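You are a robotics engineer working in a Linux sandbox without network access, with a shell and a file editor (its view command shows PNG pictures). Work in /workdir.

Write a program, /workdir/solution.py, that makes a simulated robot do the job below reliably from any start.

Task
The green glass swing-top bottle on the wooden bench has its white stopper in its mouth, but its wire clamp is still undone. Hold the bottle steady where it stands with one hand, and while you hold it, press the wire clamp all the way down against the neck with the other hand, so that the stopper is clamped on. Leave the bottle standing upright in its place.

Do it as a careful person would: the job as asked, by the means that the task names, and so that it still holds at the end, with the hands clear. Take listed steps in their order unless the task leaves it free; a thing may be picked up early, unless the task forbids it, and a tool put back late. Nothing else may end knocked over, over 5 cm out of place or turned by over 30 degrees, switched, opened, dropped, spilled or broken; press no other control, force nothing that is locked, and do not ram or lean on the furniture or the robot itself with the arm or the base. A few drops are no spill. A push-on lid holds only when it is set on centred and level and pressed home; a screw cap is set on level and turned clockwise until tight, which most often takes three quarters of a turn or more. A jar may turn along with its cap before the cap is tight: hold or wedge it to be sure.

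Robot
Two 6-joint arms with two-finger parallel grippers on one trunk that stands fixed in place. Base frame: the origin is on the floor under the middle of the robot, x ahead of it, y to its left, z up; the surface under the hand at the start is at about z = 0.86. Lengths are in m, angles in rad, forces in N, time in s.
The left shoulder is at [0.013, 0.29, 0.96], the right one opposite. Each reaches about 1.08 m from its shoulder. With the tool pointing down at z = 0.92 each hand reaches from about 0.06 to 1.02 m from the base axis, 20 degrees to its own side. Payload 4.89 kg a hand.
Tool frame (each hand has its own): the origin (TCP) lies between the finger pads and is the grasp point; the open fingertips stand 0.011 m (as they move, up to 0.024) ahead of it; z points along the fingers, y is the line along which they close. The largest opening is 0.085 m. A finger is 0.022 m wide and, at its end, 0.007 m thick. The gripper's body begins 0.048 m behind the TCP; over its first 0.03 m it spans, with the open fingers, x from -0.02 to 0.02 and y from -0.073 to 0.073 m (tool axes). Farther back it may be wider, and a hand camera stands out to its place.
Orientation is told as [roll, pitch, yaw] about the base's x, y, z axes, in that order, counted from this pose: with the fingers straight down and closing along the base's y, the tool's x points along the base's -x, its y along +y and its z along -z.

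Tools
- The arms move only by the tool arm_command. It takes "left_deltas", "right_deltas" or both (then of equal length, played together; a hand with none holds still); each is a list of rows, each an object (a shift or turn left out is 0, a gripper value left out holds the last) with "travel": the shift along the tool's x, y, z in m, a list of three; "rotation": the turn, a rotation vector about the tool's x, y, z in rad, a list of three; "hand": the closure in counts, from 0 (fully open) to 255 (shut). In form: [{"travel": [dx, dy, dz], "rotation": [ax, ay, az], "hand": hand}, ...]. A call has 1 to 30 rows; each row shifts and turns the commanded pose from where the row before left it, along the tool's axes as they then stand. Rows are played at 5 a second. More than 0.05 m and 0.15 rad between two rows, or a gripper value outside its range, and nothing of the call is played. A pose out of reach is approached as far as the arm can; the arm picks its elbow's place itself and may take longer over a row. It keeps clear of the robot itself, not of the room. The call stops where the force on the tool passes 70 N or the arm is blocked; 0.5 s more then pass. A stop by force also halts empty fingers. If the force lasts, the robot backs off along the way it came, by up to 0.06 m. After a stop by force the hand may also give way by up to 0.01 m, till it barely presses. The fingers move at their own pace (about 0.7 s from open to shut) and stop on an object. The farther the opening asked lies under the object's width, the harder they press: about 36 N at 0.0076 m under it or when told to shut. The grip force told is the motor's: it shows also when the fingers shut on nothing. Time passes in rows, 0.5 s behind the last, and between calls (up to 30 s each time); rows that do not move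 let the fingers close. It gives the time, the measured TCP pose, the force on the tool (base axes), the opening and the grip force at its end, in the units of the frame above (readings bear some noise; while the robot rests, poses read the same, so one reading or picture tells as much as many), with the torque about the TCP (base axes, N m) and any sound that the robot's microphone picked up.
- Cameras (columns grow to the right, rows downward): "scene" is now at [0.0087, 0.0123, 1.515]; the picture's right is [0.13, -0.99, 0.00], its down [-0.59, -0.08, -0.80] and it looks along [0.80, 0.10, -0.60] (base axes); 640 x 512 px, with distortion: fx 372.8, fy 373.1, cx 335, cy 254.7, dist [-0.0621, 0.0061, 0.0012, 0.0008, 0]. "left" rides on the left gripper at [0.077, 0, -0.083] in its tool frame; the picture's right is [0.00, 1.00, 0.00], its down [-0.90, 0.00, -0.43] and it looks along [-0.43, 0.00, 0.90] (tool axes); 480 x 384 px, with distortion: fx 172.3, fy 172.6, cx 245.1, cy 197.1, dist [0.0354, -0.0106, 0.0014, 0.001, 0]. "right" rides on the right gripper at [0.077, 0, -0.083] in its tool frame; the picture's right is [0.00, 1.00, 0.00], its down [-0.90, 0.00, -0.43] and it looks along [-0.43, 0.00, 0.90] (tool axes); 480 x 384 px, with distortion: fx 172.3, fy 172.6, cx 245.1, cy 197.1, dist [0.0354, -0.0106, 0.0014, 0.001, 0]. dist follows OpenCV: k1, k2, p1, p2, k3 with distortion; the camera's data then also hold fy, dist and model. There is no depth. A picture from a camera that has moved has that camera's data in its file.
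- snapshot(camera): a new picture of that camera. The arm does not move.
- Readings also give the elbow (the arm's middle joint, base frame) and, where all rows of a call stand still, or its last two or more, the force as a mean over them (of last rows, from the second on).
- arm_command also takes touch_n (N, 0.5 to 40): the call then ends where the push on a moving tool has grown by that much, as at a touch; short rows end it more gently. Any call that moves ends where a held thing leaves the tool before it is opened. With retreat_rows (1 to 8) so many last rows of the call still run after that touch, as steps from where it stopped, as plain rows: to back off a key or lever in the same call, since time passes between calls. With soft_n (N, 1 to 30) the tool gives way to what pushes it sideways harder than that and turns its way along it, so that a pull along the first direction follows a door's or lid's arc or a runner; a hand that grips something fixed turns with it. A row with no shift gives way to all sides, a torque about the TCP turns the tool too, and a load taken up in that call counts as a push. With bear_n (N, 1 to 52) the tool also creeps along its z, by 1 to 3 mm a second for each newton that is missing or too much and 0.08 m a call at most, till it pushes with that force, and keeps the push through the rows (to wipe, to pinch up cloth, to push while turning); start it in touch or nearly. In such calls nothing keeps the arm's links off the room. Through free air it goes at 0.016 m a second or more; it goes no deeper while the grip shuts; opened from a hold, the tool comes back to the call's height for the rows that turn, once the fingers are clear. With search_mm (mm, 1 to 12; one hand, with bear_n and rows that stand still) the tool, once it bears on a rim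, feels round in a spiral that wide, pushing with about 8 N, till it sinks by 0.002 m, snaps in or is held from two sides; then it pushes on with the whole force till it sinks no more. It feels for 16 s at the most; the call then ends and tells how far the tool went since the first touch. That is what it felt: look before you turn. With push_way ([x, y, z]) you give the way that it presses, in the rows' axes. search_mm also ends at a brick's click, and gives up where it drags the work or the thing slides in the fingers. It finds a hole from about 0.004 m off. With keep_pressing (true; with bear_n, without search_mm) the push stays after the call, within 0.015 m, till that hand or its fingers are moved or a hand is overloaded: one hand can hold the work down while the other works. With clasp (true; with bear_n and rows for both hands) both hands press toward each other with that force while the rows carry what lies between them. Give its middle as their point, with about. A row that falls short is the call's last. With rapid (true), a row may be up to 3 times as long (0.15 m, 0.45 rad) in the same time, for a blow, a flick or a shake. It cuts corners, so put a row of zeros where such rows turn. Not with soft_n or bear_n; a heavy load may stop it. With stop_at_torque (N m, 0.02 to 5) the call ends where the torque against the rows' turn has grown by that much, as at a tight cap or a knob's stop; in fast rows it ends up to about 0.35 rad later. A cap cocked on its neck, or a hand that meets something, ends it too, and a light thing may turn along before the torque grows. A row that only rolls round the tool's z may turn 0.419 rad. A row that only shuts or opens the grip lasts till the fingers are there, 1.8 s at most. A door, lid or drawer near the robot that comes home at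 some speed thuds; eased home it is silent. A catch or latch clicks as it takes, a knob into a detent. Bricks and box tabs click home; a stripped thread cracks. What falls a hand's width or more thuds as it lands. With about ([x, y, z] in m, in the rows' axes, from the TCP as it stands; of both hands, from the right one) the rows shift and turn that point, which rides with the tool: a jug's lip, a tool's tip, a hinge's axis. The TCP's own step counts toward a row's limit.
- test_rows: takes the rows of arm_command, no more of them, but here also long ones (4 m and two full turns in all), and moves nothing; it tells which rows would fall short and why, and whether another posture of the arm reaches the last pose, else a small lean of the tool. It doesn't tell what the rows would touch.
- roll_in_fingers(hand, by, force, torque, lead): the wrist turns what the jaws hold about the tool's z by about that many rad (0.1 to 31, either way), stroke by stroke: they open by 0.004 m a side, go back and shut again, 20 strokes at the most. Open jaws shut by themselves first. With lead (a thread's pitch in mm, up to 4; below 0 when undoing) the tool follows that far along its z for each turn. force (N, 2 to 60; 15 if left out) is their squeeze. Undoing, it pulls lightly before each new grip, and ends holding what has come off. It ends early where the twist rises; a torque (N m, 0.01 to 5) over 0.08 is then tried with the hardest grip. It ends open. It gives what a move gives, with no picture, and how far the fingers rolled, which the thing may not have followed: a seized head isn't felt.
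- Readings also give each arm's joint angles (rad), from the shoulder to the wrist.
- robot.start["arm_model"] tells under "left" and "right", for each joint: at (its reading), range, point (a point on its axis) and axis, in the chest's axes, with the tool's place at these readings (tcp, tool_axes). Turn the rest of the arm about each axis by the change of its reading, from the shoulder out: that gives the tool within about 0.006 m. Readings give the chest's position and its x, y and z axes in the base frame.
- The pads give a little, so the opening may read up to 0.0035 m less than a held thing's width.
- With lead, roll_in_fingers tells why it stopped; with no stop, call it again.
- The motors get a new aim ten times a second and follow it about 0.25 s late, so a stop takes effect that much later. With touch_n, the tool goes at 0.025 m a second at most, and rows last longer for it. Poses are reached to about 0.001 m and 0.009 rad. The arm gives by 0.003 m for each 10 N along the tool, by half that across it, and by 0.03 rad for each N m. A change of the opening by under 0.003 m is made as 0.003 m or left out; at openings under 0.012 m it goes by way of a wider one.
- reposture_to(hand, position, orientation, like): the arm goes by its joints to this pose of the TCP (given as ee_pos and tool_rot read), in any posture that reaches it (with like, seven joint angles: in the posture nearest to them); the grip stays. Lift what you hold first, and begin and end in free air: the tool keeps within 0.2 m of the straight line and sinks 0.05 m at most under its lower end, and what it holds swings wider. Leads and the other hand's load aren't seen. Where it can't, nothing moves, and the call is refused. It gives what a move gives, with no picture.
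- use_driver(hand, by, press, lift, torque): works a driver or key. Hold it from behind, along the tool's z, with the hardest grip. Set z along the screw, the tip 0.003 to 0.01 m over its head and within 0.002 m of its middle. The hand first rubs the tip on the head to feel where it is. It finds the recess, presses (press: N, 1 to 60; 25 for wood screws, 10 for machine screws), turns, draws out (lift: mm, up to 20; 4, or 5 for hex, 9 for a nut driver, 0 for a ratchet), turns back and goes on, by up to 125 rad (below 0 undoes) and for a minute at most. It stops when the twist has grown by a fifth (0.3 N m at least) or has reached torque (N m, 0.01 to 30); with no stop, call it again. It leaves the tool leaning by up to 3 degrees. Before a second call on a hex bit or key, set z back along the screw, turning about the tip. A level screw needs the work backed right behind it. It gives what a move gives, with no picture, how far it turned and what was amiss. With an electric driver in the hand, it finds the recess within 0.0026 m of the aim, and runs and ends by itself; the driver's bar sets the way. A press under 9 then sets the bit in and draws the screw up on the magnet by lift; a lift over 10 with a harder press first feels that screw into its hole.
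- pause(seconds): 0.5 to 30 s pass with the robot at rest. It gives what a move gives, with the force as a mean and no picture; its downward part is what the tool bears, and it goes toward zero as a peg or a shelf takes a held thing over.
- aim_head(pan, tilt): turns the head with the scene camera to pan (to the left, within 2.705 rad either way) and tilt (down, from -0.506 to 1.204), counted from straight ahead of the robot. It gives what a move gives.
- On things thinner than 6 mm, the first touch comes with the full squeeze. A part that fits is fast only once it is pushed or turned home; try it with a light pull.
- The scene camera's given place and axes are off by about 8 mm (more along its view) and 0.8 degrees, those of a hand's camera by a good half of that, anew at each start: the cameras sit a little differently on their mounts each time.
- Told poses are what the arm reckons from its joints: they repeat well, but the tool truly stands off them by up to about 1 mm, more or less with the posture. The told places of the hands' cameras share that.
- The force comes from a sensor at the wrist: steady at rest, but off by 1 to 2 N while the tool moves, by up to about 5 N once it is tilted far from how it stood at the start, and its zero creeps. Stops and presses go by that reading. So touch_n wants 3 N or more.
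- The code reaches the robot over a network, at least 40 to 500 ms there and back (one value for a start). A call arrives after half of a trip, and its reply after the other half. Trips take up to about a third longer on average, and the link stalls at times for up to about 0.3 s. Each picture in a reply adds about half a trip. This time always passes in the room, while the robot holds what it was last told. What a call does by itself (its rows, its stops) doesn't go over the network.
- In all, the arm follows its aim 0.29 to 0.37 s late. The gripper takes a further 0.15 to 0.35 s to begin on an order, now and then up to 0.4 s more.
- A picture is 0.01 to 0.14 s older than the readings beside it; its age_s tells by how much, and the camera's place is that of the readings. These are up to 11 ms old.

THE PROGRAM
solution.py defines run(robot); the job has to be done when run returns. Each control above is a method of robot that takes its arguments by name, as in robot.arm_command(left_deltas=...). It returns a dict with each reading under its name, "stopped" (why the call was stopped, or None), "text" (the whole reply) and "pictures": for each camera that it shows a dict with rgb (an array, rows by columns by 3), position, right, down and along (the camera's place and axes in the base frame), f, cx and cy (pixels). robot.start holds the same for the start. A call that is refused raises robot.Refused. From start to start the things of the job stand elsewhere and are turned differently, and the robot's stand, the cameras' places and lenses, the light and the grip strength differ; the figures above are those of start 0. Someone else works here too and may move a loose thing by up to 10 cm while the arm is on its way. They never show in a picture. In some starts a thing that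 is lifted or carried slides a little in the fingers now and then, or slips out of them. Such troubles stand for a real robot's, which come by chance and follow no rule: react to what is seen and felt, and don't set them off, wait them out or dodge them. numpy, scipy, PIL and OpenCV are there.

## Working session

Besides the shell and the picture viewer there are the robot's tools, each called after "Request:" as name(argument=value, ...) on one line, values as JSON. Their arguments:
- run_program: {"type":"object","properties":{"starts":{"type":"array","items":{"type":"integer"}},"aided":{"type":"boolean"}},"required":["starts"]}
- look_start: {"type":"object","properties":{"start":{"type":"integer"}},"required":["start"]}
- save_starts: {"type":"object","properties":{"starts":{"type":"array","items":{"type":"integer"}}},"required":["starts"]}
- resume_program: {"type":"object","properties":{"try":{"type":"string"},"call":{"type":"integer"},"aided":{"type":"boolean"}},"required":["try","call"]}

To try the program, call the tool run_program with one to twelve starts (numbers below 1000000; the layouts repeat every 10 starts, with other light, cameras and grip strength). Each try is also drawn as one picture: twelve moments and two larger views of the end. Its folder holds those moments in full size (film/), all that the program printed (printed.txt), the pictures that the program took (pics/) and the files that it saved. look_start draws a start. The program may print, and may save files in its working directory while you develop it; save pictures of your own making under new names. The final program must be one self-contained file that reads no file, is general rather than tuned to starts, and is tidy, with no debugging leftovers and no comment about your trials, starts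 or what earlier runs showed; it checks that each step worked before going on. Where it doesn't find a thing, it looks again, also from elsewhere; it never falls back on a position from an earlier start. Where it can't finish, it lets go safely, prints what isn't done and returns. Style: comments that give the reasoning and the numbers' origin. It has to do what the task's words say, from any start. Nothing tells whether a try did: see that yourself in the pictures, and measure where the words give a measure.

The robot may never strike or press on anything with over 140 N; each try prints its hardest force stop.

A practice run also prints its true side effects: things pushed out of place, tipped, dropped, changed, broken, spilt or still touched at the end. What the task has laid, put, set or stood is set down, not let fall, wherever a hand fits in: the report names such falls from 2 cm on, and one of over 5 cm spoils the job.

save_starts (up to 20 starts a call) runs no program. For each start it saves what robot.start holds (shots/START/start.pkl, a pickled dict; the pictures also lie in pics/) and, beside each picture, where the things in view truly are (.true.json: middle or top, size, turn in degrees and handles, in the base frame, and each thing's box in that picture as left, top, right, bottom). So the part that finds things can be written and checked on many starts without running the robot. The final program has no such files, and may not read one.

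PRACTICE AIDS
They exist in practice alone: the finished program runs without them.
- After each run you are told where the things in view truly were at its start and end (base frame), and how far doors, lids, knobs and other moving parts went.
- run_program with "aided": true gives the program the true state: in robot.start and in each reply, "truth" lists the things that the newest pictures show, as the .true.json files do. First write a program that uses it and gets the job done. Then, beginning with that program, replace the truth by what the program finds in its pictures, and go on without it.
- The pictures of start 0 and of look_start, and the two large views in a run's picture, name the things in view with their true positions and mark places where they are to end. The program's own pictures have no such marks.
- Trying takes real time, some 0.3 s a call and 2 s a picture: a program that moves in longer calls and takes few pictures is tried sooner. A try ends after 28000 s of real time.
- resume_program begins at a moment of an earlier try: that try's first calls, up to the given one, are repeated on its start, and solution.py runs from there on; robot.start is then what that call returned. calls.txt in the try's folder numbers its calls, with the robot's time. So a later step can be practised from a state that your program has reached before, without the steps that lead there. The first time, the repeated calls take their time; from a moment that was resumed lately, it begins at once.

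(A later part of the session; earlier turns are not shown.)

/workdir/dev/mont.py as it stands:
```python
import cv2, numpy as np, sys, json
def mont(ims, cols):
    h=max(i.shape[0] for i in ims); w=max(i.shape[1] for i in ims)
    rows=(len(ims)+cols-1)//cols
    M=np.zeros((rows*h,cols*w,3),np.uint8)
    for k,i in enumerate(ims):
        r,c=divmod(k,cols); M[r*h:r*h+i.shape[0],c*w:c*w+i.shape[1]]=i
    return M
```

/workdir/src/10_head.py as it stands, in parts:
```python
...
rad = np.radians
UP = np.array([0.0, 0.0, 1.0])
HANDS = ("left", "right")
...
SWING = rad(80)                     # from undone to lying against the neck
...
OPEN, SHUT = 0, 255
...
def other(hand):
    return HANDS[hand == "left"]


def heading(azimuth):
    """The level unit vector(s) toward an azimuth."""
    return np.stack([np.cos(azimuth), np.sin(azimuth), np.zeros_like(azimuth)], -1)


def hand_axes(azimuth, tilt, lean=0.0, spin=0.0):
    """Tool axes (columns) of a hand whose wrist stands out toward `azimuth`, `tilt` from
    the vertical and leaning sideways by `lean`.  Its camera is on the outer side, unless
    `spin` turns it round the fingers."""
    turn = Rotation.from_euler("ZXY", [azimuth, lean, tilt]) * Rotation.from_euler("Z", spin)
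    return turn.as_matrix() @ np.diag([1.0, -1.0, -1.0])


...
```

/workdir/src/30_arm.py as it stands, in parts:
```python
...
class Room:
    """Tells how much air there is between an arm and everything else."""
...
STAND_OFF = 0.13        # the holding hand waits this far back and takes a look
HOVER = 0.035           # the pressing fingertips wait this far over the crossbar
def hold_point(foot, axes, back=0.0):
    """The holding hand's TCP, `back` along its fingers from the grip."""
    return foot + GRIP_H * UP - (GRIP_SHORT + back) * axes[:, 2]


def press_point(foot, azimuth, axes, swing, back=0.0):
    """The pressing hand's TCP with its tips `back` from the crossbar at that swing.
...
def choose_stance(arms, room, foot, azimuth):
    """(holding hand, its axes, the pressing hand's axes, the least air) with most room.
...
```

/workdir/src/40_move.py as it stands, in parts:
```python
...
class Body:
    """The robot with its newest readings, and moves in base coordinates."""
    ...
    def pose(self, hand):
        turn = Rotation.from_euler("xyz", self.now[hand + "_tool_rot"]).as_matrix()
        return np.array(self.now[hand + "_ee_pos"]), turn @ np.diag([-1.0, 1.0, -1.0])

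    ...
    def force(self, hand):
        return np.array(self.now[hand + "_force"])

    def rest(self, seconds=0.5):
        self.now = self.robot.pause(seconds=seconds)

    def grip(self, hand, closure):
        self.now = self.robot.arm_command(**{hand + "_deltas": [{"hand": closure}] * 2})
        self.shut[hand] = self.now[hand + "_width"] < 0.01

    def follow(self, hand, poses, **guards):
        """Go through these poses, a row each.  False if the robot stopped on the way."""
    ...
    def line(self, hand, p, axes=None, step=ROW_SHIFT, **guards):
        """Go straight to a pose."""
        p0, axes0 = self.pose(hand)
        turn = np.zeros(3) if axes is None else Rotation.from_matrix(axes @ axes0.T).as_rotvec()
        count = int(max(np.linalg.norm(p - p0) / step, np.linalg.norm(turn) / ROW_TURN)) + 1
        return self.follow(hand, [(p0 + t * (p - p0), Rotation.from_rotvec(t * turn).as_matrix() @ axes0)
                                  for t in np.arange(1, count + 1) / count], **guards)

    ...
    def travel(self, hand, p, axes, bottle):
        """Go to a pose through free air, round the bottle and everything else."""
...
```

```bash
cd /workdir; grep -v "^{" runs/003_start8/printed.txt | grep -v "chest\|elbow\|joint" | cut -c1-220
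```

```text
approach True None
approach True None [ 3.1  2.4 -2.3]
t: 19.1
left_ee_pos: [0.4777, -0.0589, 0.9818]
left_tool_rot: [-0.002, -1.079, -1.004]
left_force: [2.0, 2.6, -1.8]
left_mean force: [2.27, 2.71, -1.82]
left_moment: [-0.33, 0.01, -0.47]
left_width: 0.0633
left_grip_force: 29.6
right_ee_pos: [0.3298, -0.3299, 1.2997]
right_tool_rot: [0.0, -0.002, 0.0]
right_force: [1.0, -0.1, -0.3]
right_mean force: [0.71, -0.13, -0.35]
right_moment: [0.04, 0.14, 0.0]
right_width: 0.0851
right_grip_force: 0.1
head pan, tilt: [-0.187, 0.923]
t: 21.6
left_ee_pos: [0.4777, -0.0589, 0.9818]
left_tool_rot: [-0.002, -1.079, -1.004]
left_force: [2.3, 2.7, -1.7]
left_mean force: [2.1, 2.81, -1.58]
left_moment: [-0.33, 0.03, -0.49]
left_width: 0.0633
left_grip_force: 29.7
right_ee_pos: [0.3297, -0.3299, 1.2998]
right_tool_rot: [0.0, -0.002, 0.0]
right_force: [0.6, -0.2, -0.6]
right_mean force: [0.7, -0.16, -0.37]
right_moment: [0.05, 0.08, 0.0]
right_width: 0.0
right_grip_force: 24.1
head pan, tilt: [-0.187, 0.923]
0 0.004 err [ 0.0003  0.0002 -0.0005] F [-0.208  -0.0822 -0.2   ] hold [ 0.0261  0.2989 -0.1   ] None [] 79.9 [0.479, -0.062, 0.99] 0
0 0.002 err [0.0001 0.0002 0.0005] F [-0.4894  0.1432 -0.5   ] hold [-0.3723  0.3337 -0.2   ] None [] None None None
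0 0 err [-0.0005 -0.0003 -0.0004] F [ 0.0996 -0.0087 -0.3   ] hold [-0.1818  0.2167 -0.2   ] None [] 78.0 [0.479, -0.062, 0.99] 0
5 0 err [-0.0001 -0.      0.0004] F [-0.1818  0.2167  0.2   ] hold [0.0087 0.0996 0.    ] None [] None None None
10 0 err [ 0.0004 -0.0003 -0.0003] F [-0.797   0.0697 -0.4   ] hold [-0.4807  0.2428  0.    ] None [] 68.6 [0.479, -0.062, 0.99] 0
15 0 err [-0.0005  0.0002  0.    ] F [-0.8057 -0.0299  0.    ] hold [ 0.0996 -0.0087 -0.1   ] None [] None None None
20 0 err [-0.0003 -0.0001  0.0002] F [-0.5803  0.2515  0.1   ] hold [-0.264   0.4246  0.    ] None [] 59.2 [0.479, -0.062, 0.99] 0
25 0 err [ 0.0003 -0.0003  0.0003] F [-0.589   0.1519 -0.3   ] hold [-0.589   0.1519 -0.2   ] None [] None None None
30 0 err [ 0.0005  0.0006 -0.    ] F [-0.6973  0.061   0.    ] hold [-0.4632  0.4421 -0.1   ] None [] 49.1 [0.479, -0.062, 0.99] 0
35 0 err [-0.0004  0.0001  0.    ] F [-0.3076 -0.0735 -0.3   ] hold [-0.4894  0.1432 -0.1   ] None [] None None None
40 0 err [ 0.0001 -0.0002 -0.0003] F [-0.3985  0.0349  0.1   ] hold [-0.3723  0.3337  0.2   ] None [] 38.6 [0.479, -0.062, 0.99] 0
45 0 err [ 0.0001 -0.      0.    ] F [-0.325  -0.2727 -0.1   ] hold [-0.2727  0.325   0.    ] None [] None None None
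50 0 err [-0.0002  0.0004  0.0004] F [-0.208  -0.0822 -0.1   ] hold [-0.3723  0.3337  0.1   ] None [] 29.3 [0.479, -0.062, 0.99] 0
55 0 err [ 0.0004 -0.0006 -0.0003] F [-0.6064 -0.0473  0.1   ] hold [-0.056   0.5068  0.1   ] None [] None None None
60 0 err [-0.0008  0.0001  0.0004] F [-0.0261 -0.2989 -0.5   ] hold [-0.3636  0.4333  0.2   ] None [] 3.5 [0.479, -0.062, 0.99] 0
65 0 err [ 0.0006 -0.0002 -0.0002] F [ 0.0261  0.2989 -0.3   ] hold [-0.3549  0.533   0.    ] None [] 3.5 [0.479, -0.062, 0.99] 0
70 0 err [ 0.0003 -0.0003  0.0003] F [-0.2989  0.0261  0.1   ] hold [-0.645   0.6587  0.    ] None [] 3.5 [0.479, -0.062, 0.99] 0
75 0 err [-0.0001  0.0009 -0.0003] F [ 0.3898 -0.1345  0.3   ] hold [-0.472   0.3424  0.    ] None [] 3.3 [0.479, -0.062, 0.99] 0
80 0 err [0.0009 0.0001 0.0017] F [3.5439 1.4968 3.5   ] hold [-3.5265 -1.2976 -0.4   ] None [] 1.0 [0.479, -0.062, 0.99] 0
85 0 err [0.002  0.0003 0.0039] F [10.084   0.5231 12.1   ] hold [-7.0344 -0.0872  0.3   ] None ['heard: click'] -0.0 [0.479, -0.06, 0.99] 1
90 0 err [ 0.0029 -0.0003  0.0071] F [18.0187 -0.5726 28.4   ] hold [-10.8237   1.3485   2.3   ] None [] -0.0 [0.479, -0.058, 0.991] 1
95 0 err [0.0029 0.0005 0.0099] F [28.8585 -4.0305 50.6   ] hold [-18.1644   3.4964   3.7   ] None [] -0.0 [0.479, -0.056, 0.991] 2
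```

View /workdir/runs/003_start8/film.png

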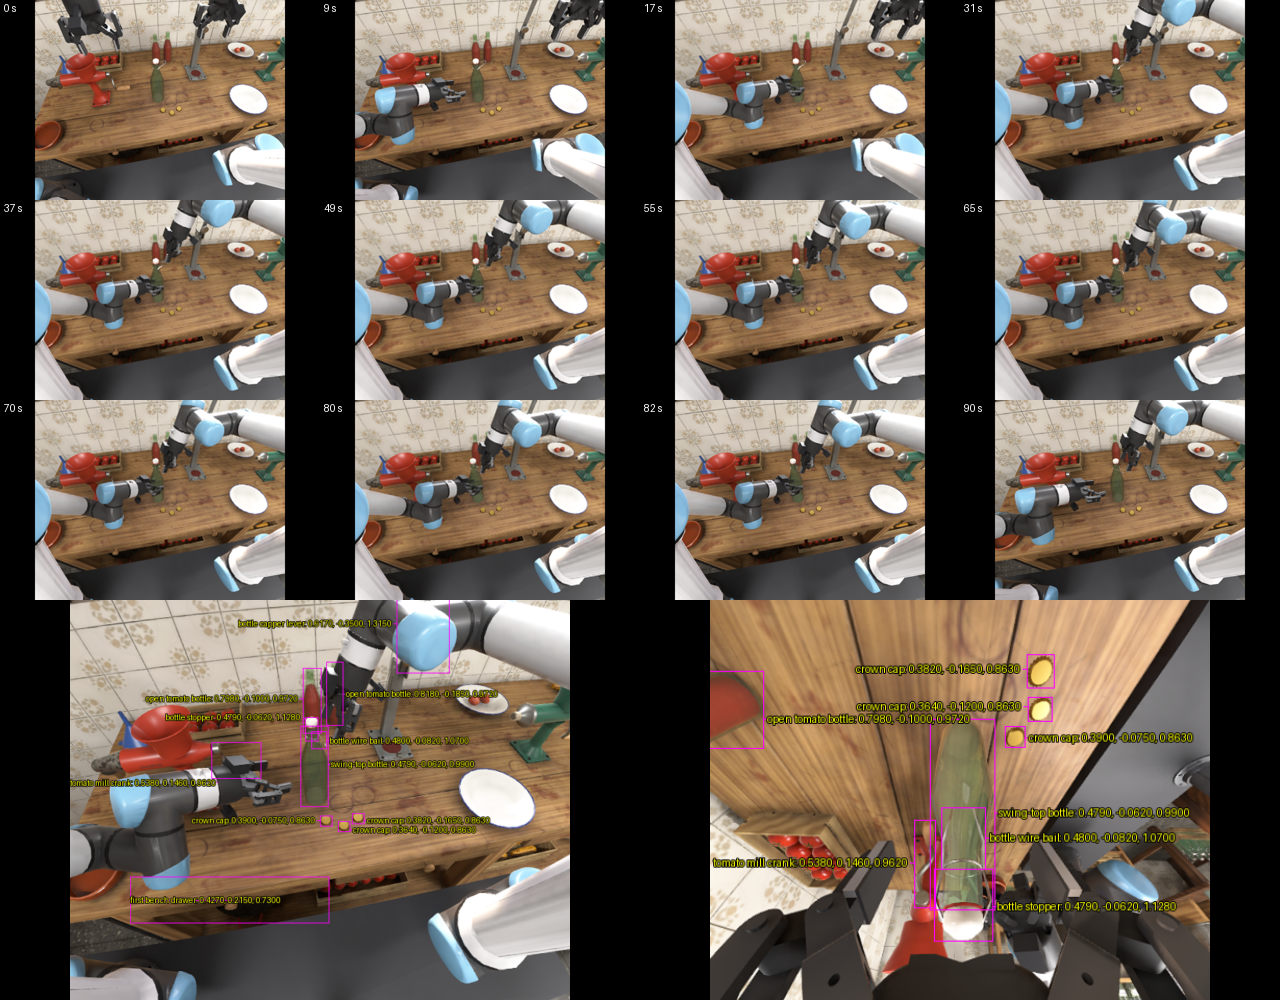

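```bash
cd /workdir; python3 -c "
import sys,glob; sys.path.insert(0,'dev')
from mont import *
fs=sorted(glob.glob('runs/003_start8/pics/*left.png'))[1:]
fr=sorted(glob.glob('runs/003_start8/pics/*right.png'))[1:]
print(fs,fr)
fs+= [fr[i] for i in (0,2,5,8,13,-3,-2,-1)]
cv2.imwrite('view/a.png',mont([cv2.imread(f) for f in fs],4))"
```

```text
['runs/003_start8/pics/005_left.png', 'runs/003_start8/pics/008_left.png', 'runs/003_start8/pics/012_left.png', 'runs/003_start8/pics/094_left.png'] ['runs/003_start8/pics/016_right.png', 'runs/003_start8/pics/020_right.png', 'runs/003_start8/pics/026_right.png', 'runs/003_start8/pics/032_right.png', 'runs/003_start8/pics/038_right.png', 'runs/003_start8/pics/044_right.png', 'runs/003_start8/pics/049_right.png', 'runs/003_start8/pics/055_right.png', 'runs/003_start8/pics/061_right.png', 'runs/003_start8/pics/065_right.png', 'runs/003_start8/pics/068_right.png', 'runs/003_start8/pics/072_right.png', 'runs/003_start8/pics/075_right.png', 'runs/003_start8/pics/079_right.png', 'runs/003_start8/pics/082_right.png', 'runs/003_start8/pics/086_right.png', 'runs/003_start8/pics/090_right.png', 'runs/003_start8/pics/095_right.png']
```

View /workdir/view/a.png

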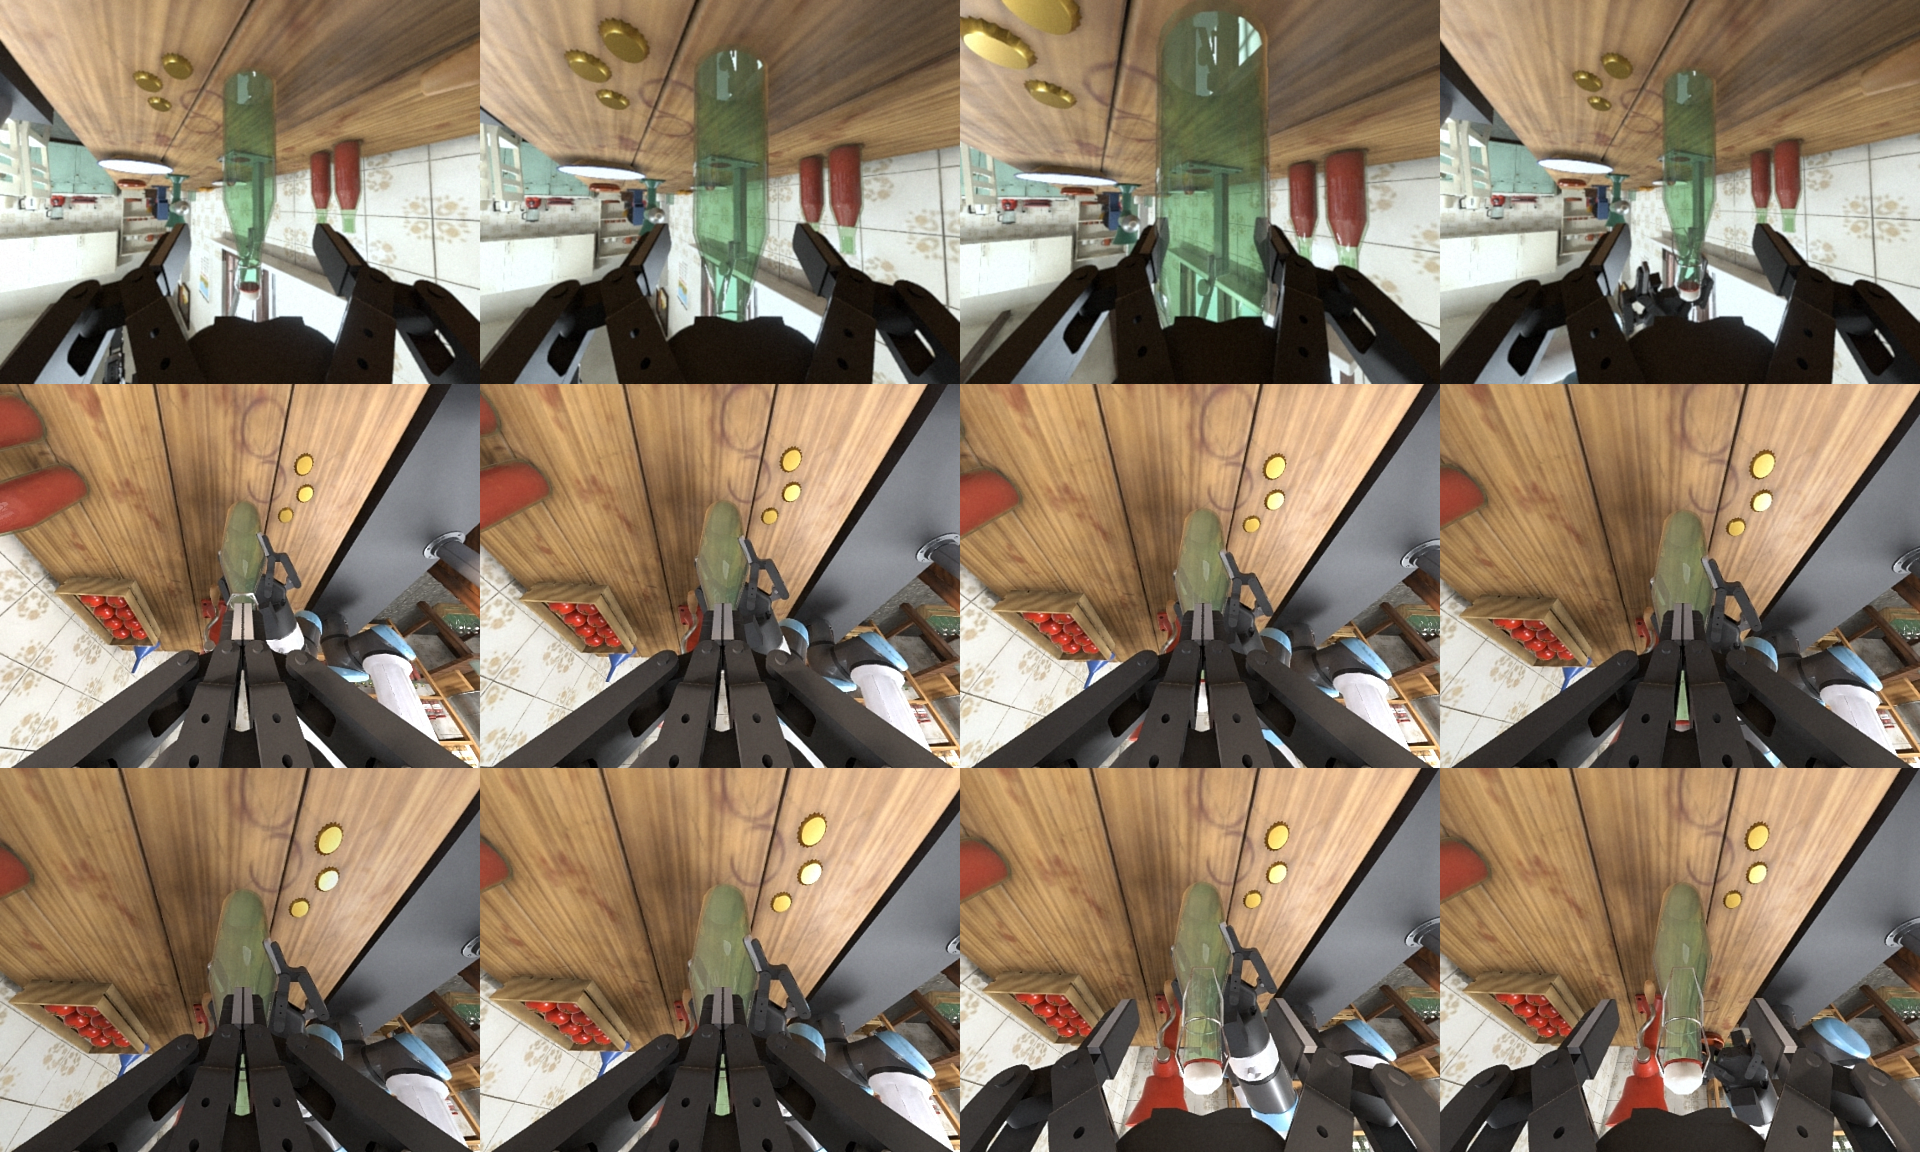

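```bash
cd /workdir; cat > dev/exp2.py <<'EOF'
import pickle
def things(r):
    T=r['truth']; T=T['things'] if isinstance(T,dict) else T
    return {o['name']:o for o in T}
def run(robot):
    global GRIP_SHORT
    np.set_printoptions(precision=4,suppress=True)
    B=Body(robot); T=things(robot.start); data=[]
    rng=np.random.default_rng(int(abs(robot.start['left_ee_pos'][0])*1e4))
    state=dict(T)
    def snap(cam,tag):
        s=robot.snapshot(camera=cam); t=things(s); state.update(t)
        data.append(dict(tag=tag,cam=cam,pic=s['pictures'][cam],truth=dict(state),seen=list(t),pose=B.pose(cam) if cam!='scene' else None,width=B.now.get(cam+'_width')))
        b=state['swing-top bottle']; return np.array(b['centre'][:2]+[.86]), rad(b['yaw']+90)
    try:
        pv=T['tomato mill crank']['pivot'] if 'tomato mill crank' in T else None
        b=T['swing-top bottle']; foot=np.array(b['centre'][:2]+[.86]); az=rad(b['yaw']+90)
        if pv is None:
            robot.aim_head(pan=0.1,tilt=.7); snap('scene','x'); pv=state['tomato mill crank']['pivot']
        mill=np.array([pv[0],pv[1]+.07,.86]); cap=mill+[.07,-.604,0]
        B.room=Room(mill,cap); down=hand_axes(np.pi,0)
        park={h:np.array([.3,.36 if h=='left' else -.36,1.3]) for h in HANDS}
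        for h in HANDS:
            B.travel(h,park[h],down,foot); snap(h,'park')
        B.now=robot.aim_head(pan=0.0,tilt=.7)
        foot,az=snap('scene','scene')
        holder,ha,pa,air=choose_stance(B.arms,B.room,foot,az); presser=other(holder)
        L='left'
        B.travel(L,foot+[-.04,0,.38]+rng.normal(0,.012,3)*[1,1,0],down,foot); foot,az=snap(L,'A')
        B.travel(L,foot+[.04,0,.335],down,foot); foot,az=snap(L,'B')
        B.travel(L,foot+[.04,.05,.335],down,foot); foot,az=snap(L,'C')
        B.travel(L,foot+[.0,-.04,.335],down,foot); foot,az=snap(L,'C2')
        B.travel(L,park[L],down,foot)
        holder,ha,pa,air=choose_stance(B.arms,B.room,foot,az); presser=other(holder)
        GRIP_SHORT=float(rng.choice([.003,.008,.013]))
        B.travel(holder,hold_point(foot,ha,STAND_OFF),ha,foot)
        foot,az=snap(holder,'H1')
        B.line(holder,hold_point(foot,ha,.06),touch_n=4)
        foot,az=snap(holder,'H2')
        B.line(holder,hold_point(foot,ha),touch_n=4); st=B.now['stopped']; B.rest(); f=B.force(holder)
        B.grip(holder,SHUT); print('holder',holder,'short',GRIP_SHORT,st,B.now[holder+'_width'],B.now[holder+'_grip_force'],ha.T@(B.force(holder)-f))
        foot,az=snap(holder,'H3')
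        B.travel(presser,press_point(foot,az,pa,0,HOVER+.02),pa,foot)
        foot,az=snap(presser,'D')
        B.grip(presser,SHUT)
        u=heading(az); v=heading(az+np.pi/2); M=np.array([u,v,UP])
        B.line(presser,press_point(foot,az,pa,0,.008),pa,step=.015)
        B.rest(); f0=B.force(presser); h0=B.force(holder)
        ok=B.follow(presser,[(press_point(foot,az,pa,rad(a)),pa) for a in range(0,73,6)],touch_n=10)
        print('arc',ok,B.now['stopped'],M@(B.force(presser)-f0),B.now.get('heard'),list(B.now))
        after=0
        for k in range(30):
            B.now=robot.arm_command(**{presser+'_deltas':[{'travel':[0,0,.001]},{},{}]})
            F=M@(B.force(presser)-f0); heard=B.now.get('heard')
            if np.linalg.norm(F)>2 or heard:
                t={}
                if heard or after: t=things(robot.snapshot(camera=presser))
                print(k,'pos',M@(B.pose(presser)[0]-press_point(foot,az,pa,SWING)),'F',F.round(1),'hold',(M@(B.force(holder)-h0)).round(1),heard,t.get('bottle wire bail',{}).get('now'),t.get('swing-top bottle',{}).get('centre'),t.get('swing-top bottle',{}).get('tilt'))
            if heard or after: after+=1
            if after>1 or np.linalg.norm(F)>50: break
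        B.line(presser,B.pose(presser)[0]-.05*pa[:,2]+.01*u,step=.015)
        B.grip(presser,OPEN)
        snap(presser,'E')
        B.travel(presser,press_point(foot,az,pa,0,HOVER+.02),pa,None); snap(presser,'E2')
        B.grip(holder,OPEN)
        B.line(holder,hold_point(foot,ha,STAND_OFF),step=.02)
        snap(holder,'F')
    finally:
        pickle.dump(dict(data=data,start={k:v for k,v in robot.start.items()}),open('data.pkl','wb'))
EOF
cat src/10_head.py src/30_arm.py src/40_move.py dev/exp2.py > solution.py
```

```text
(no output)
```

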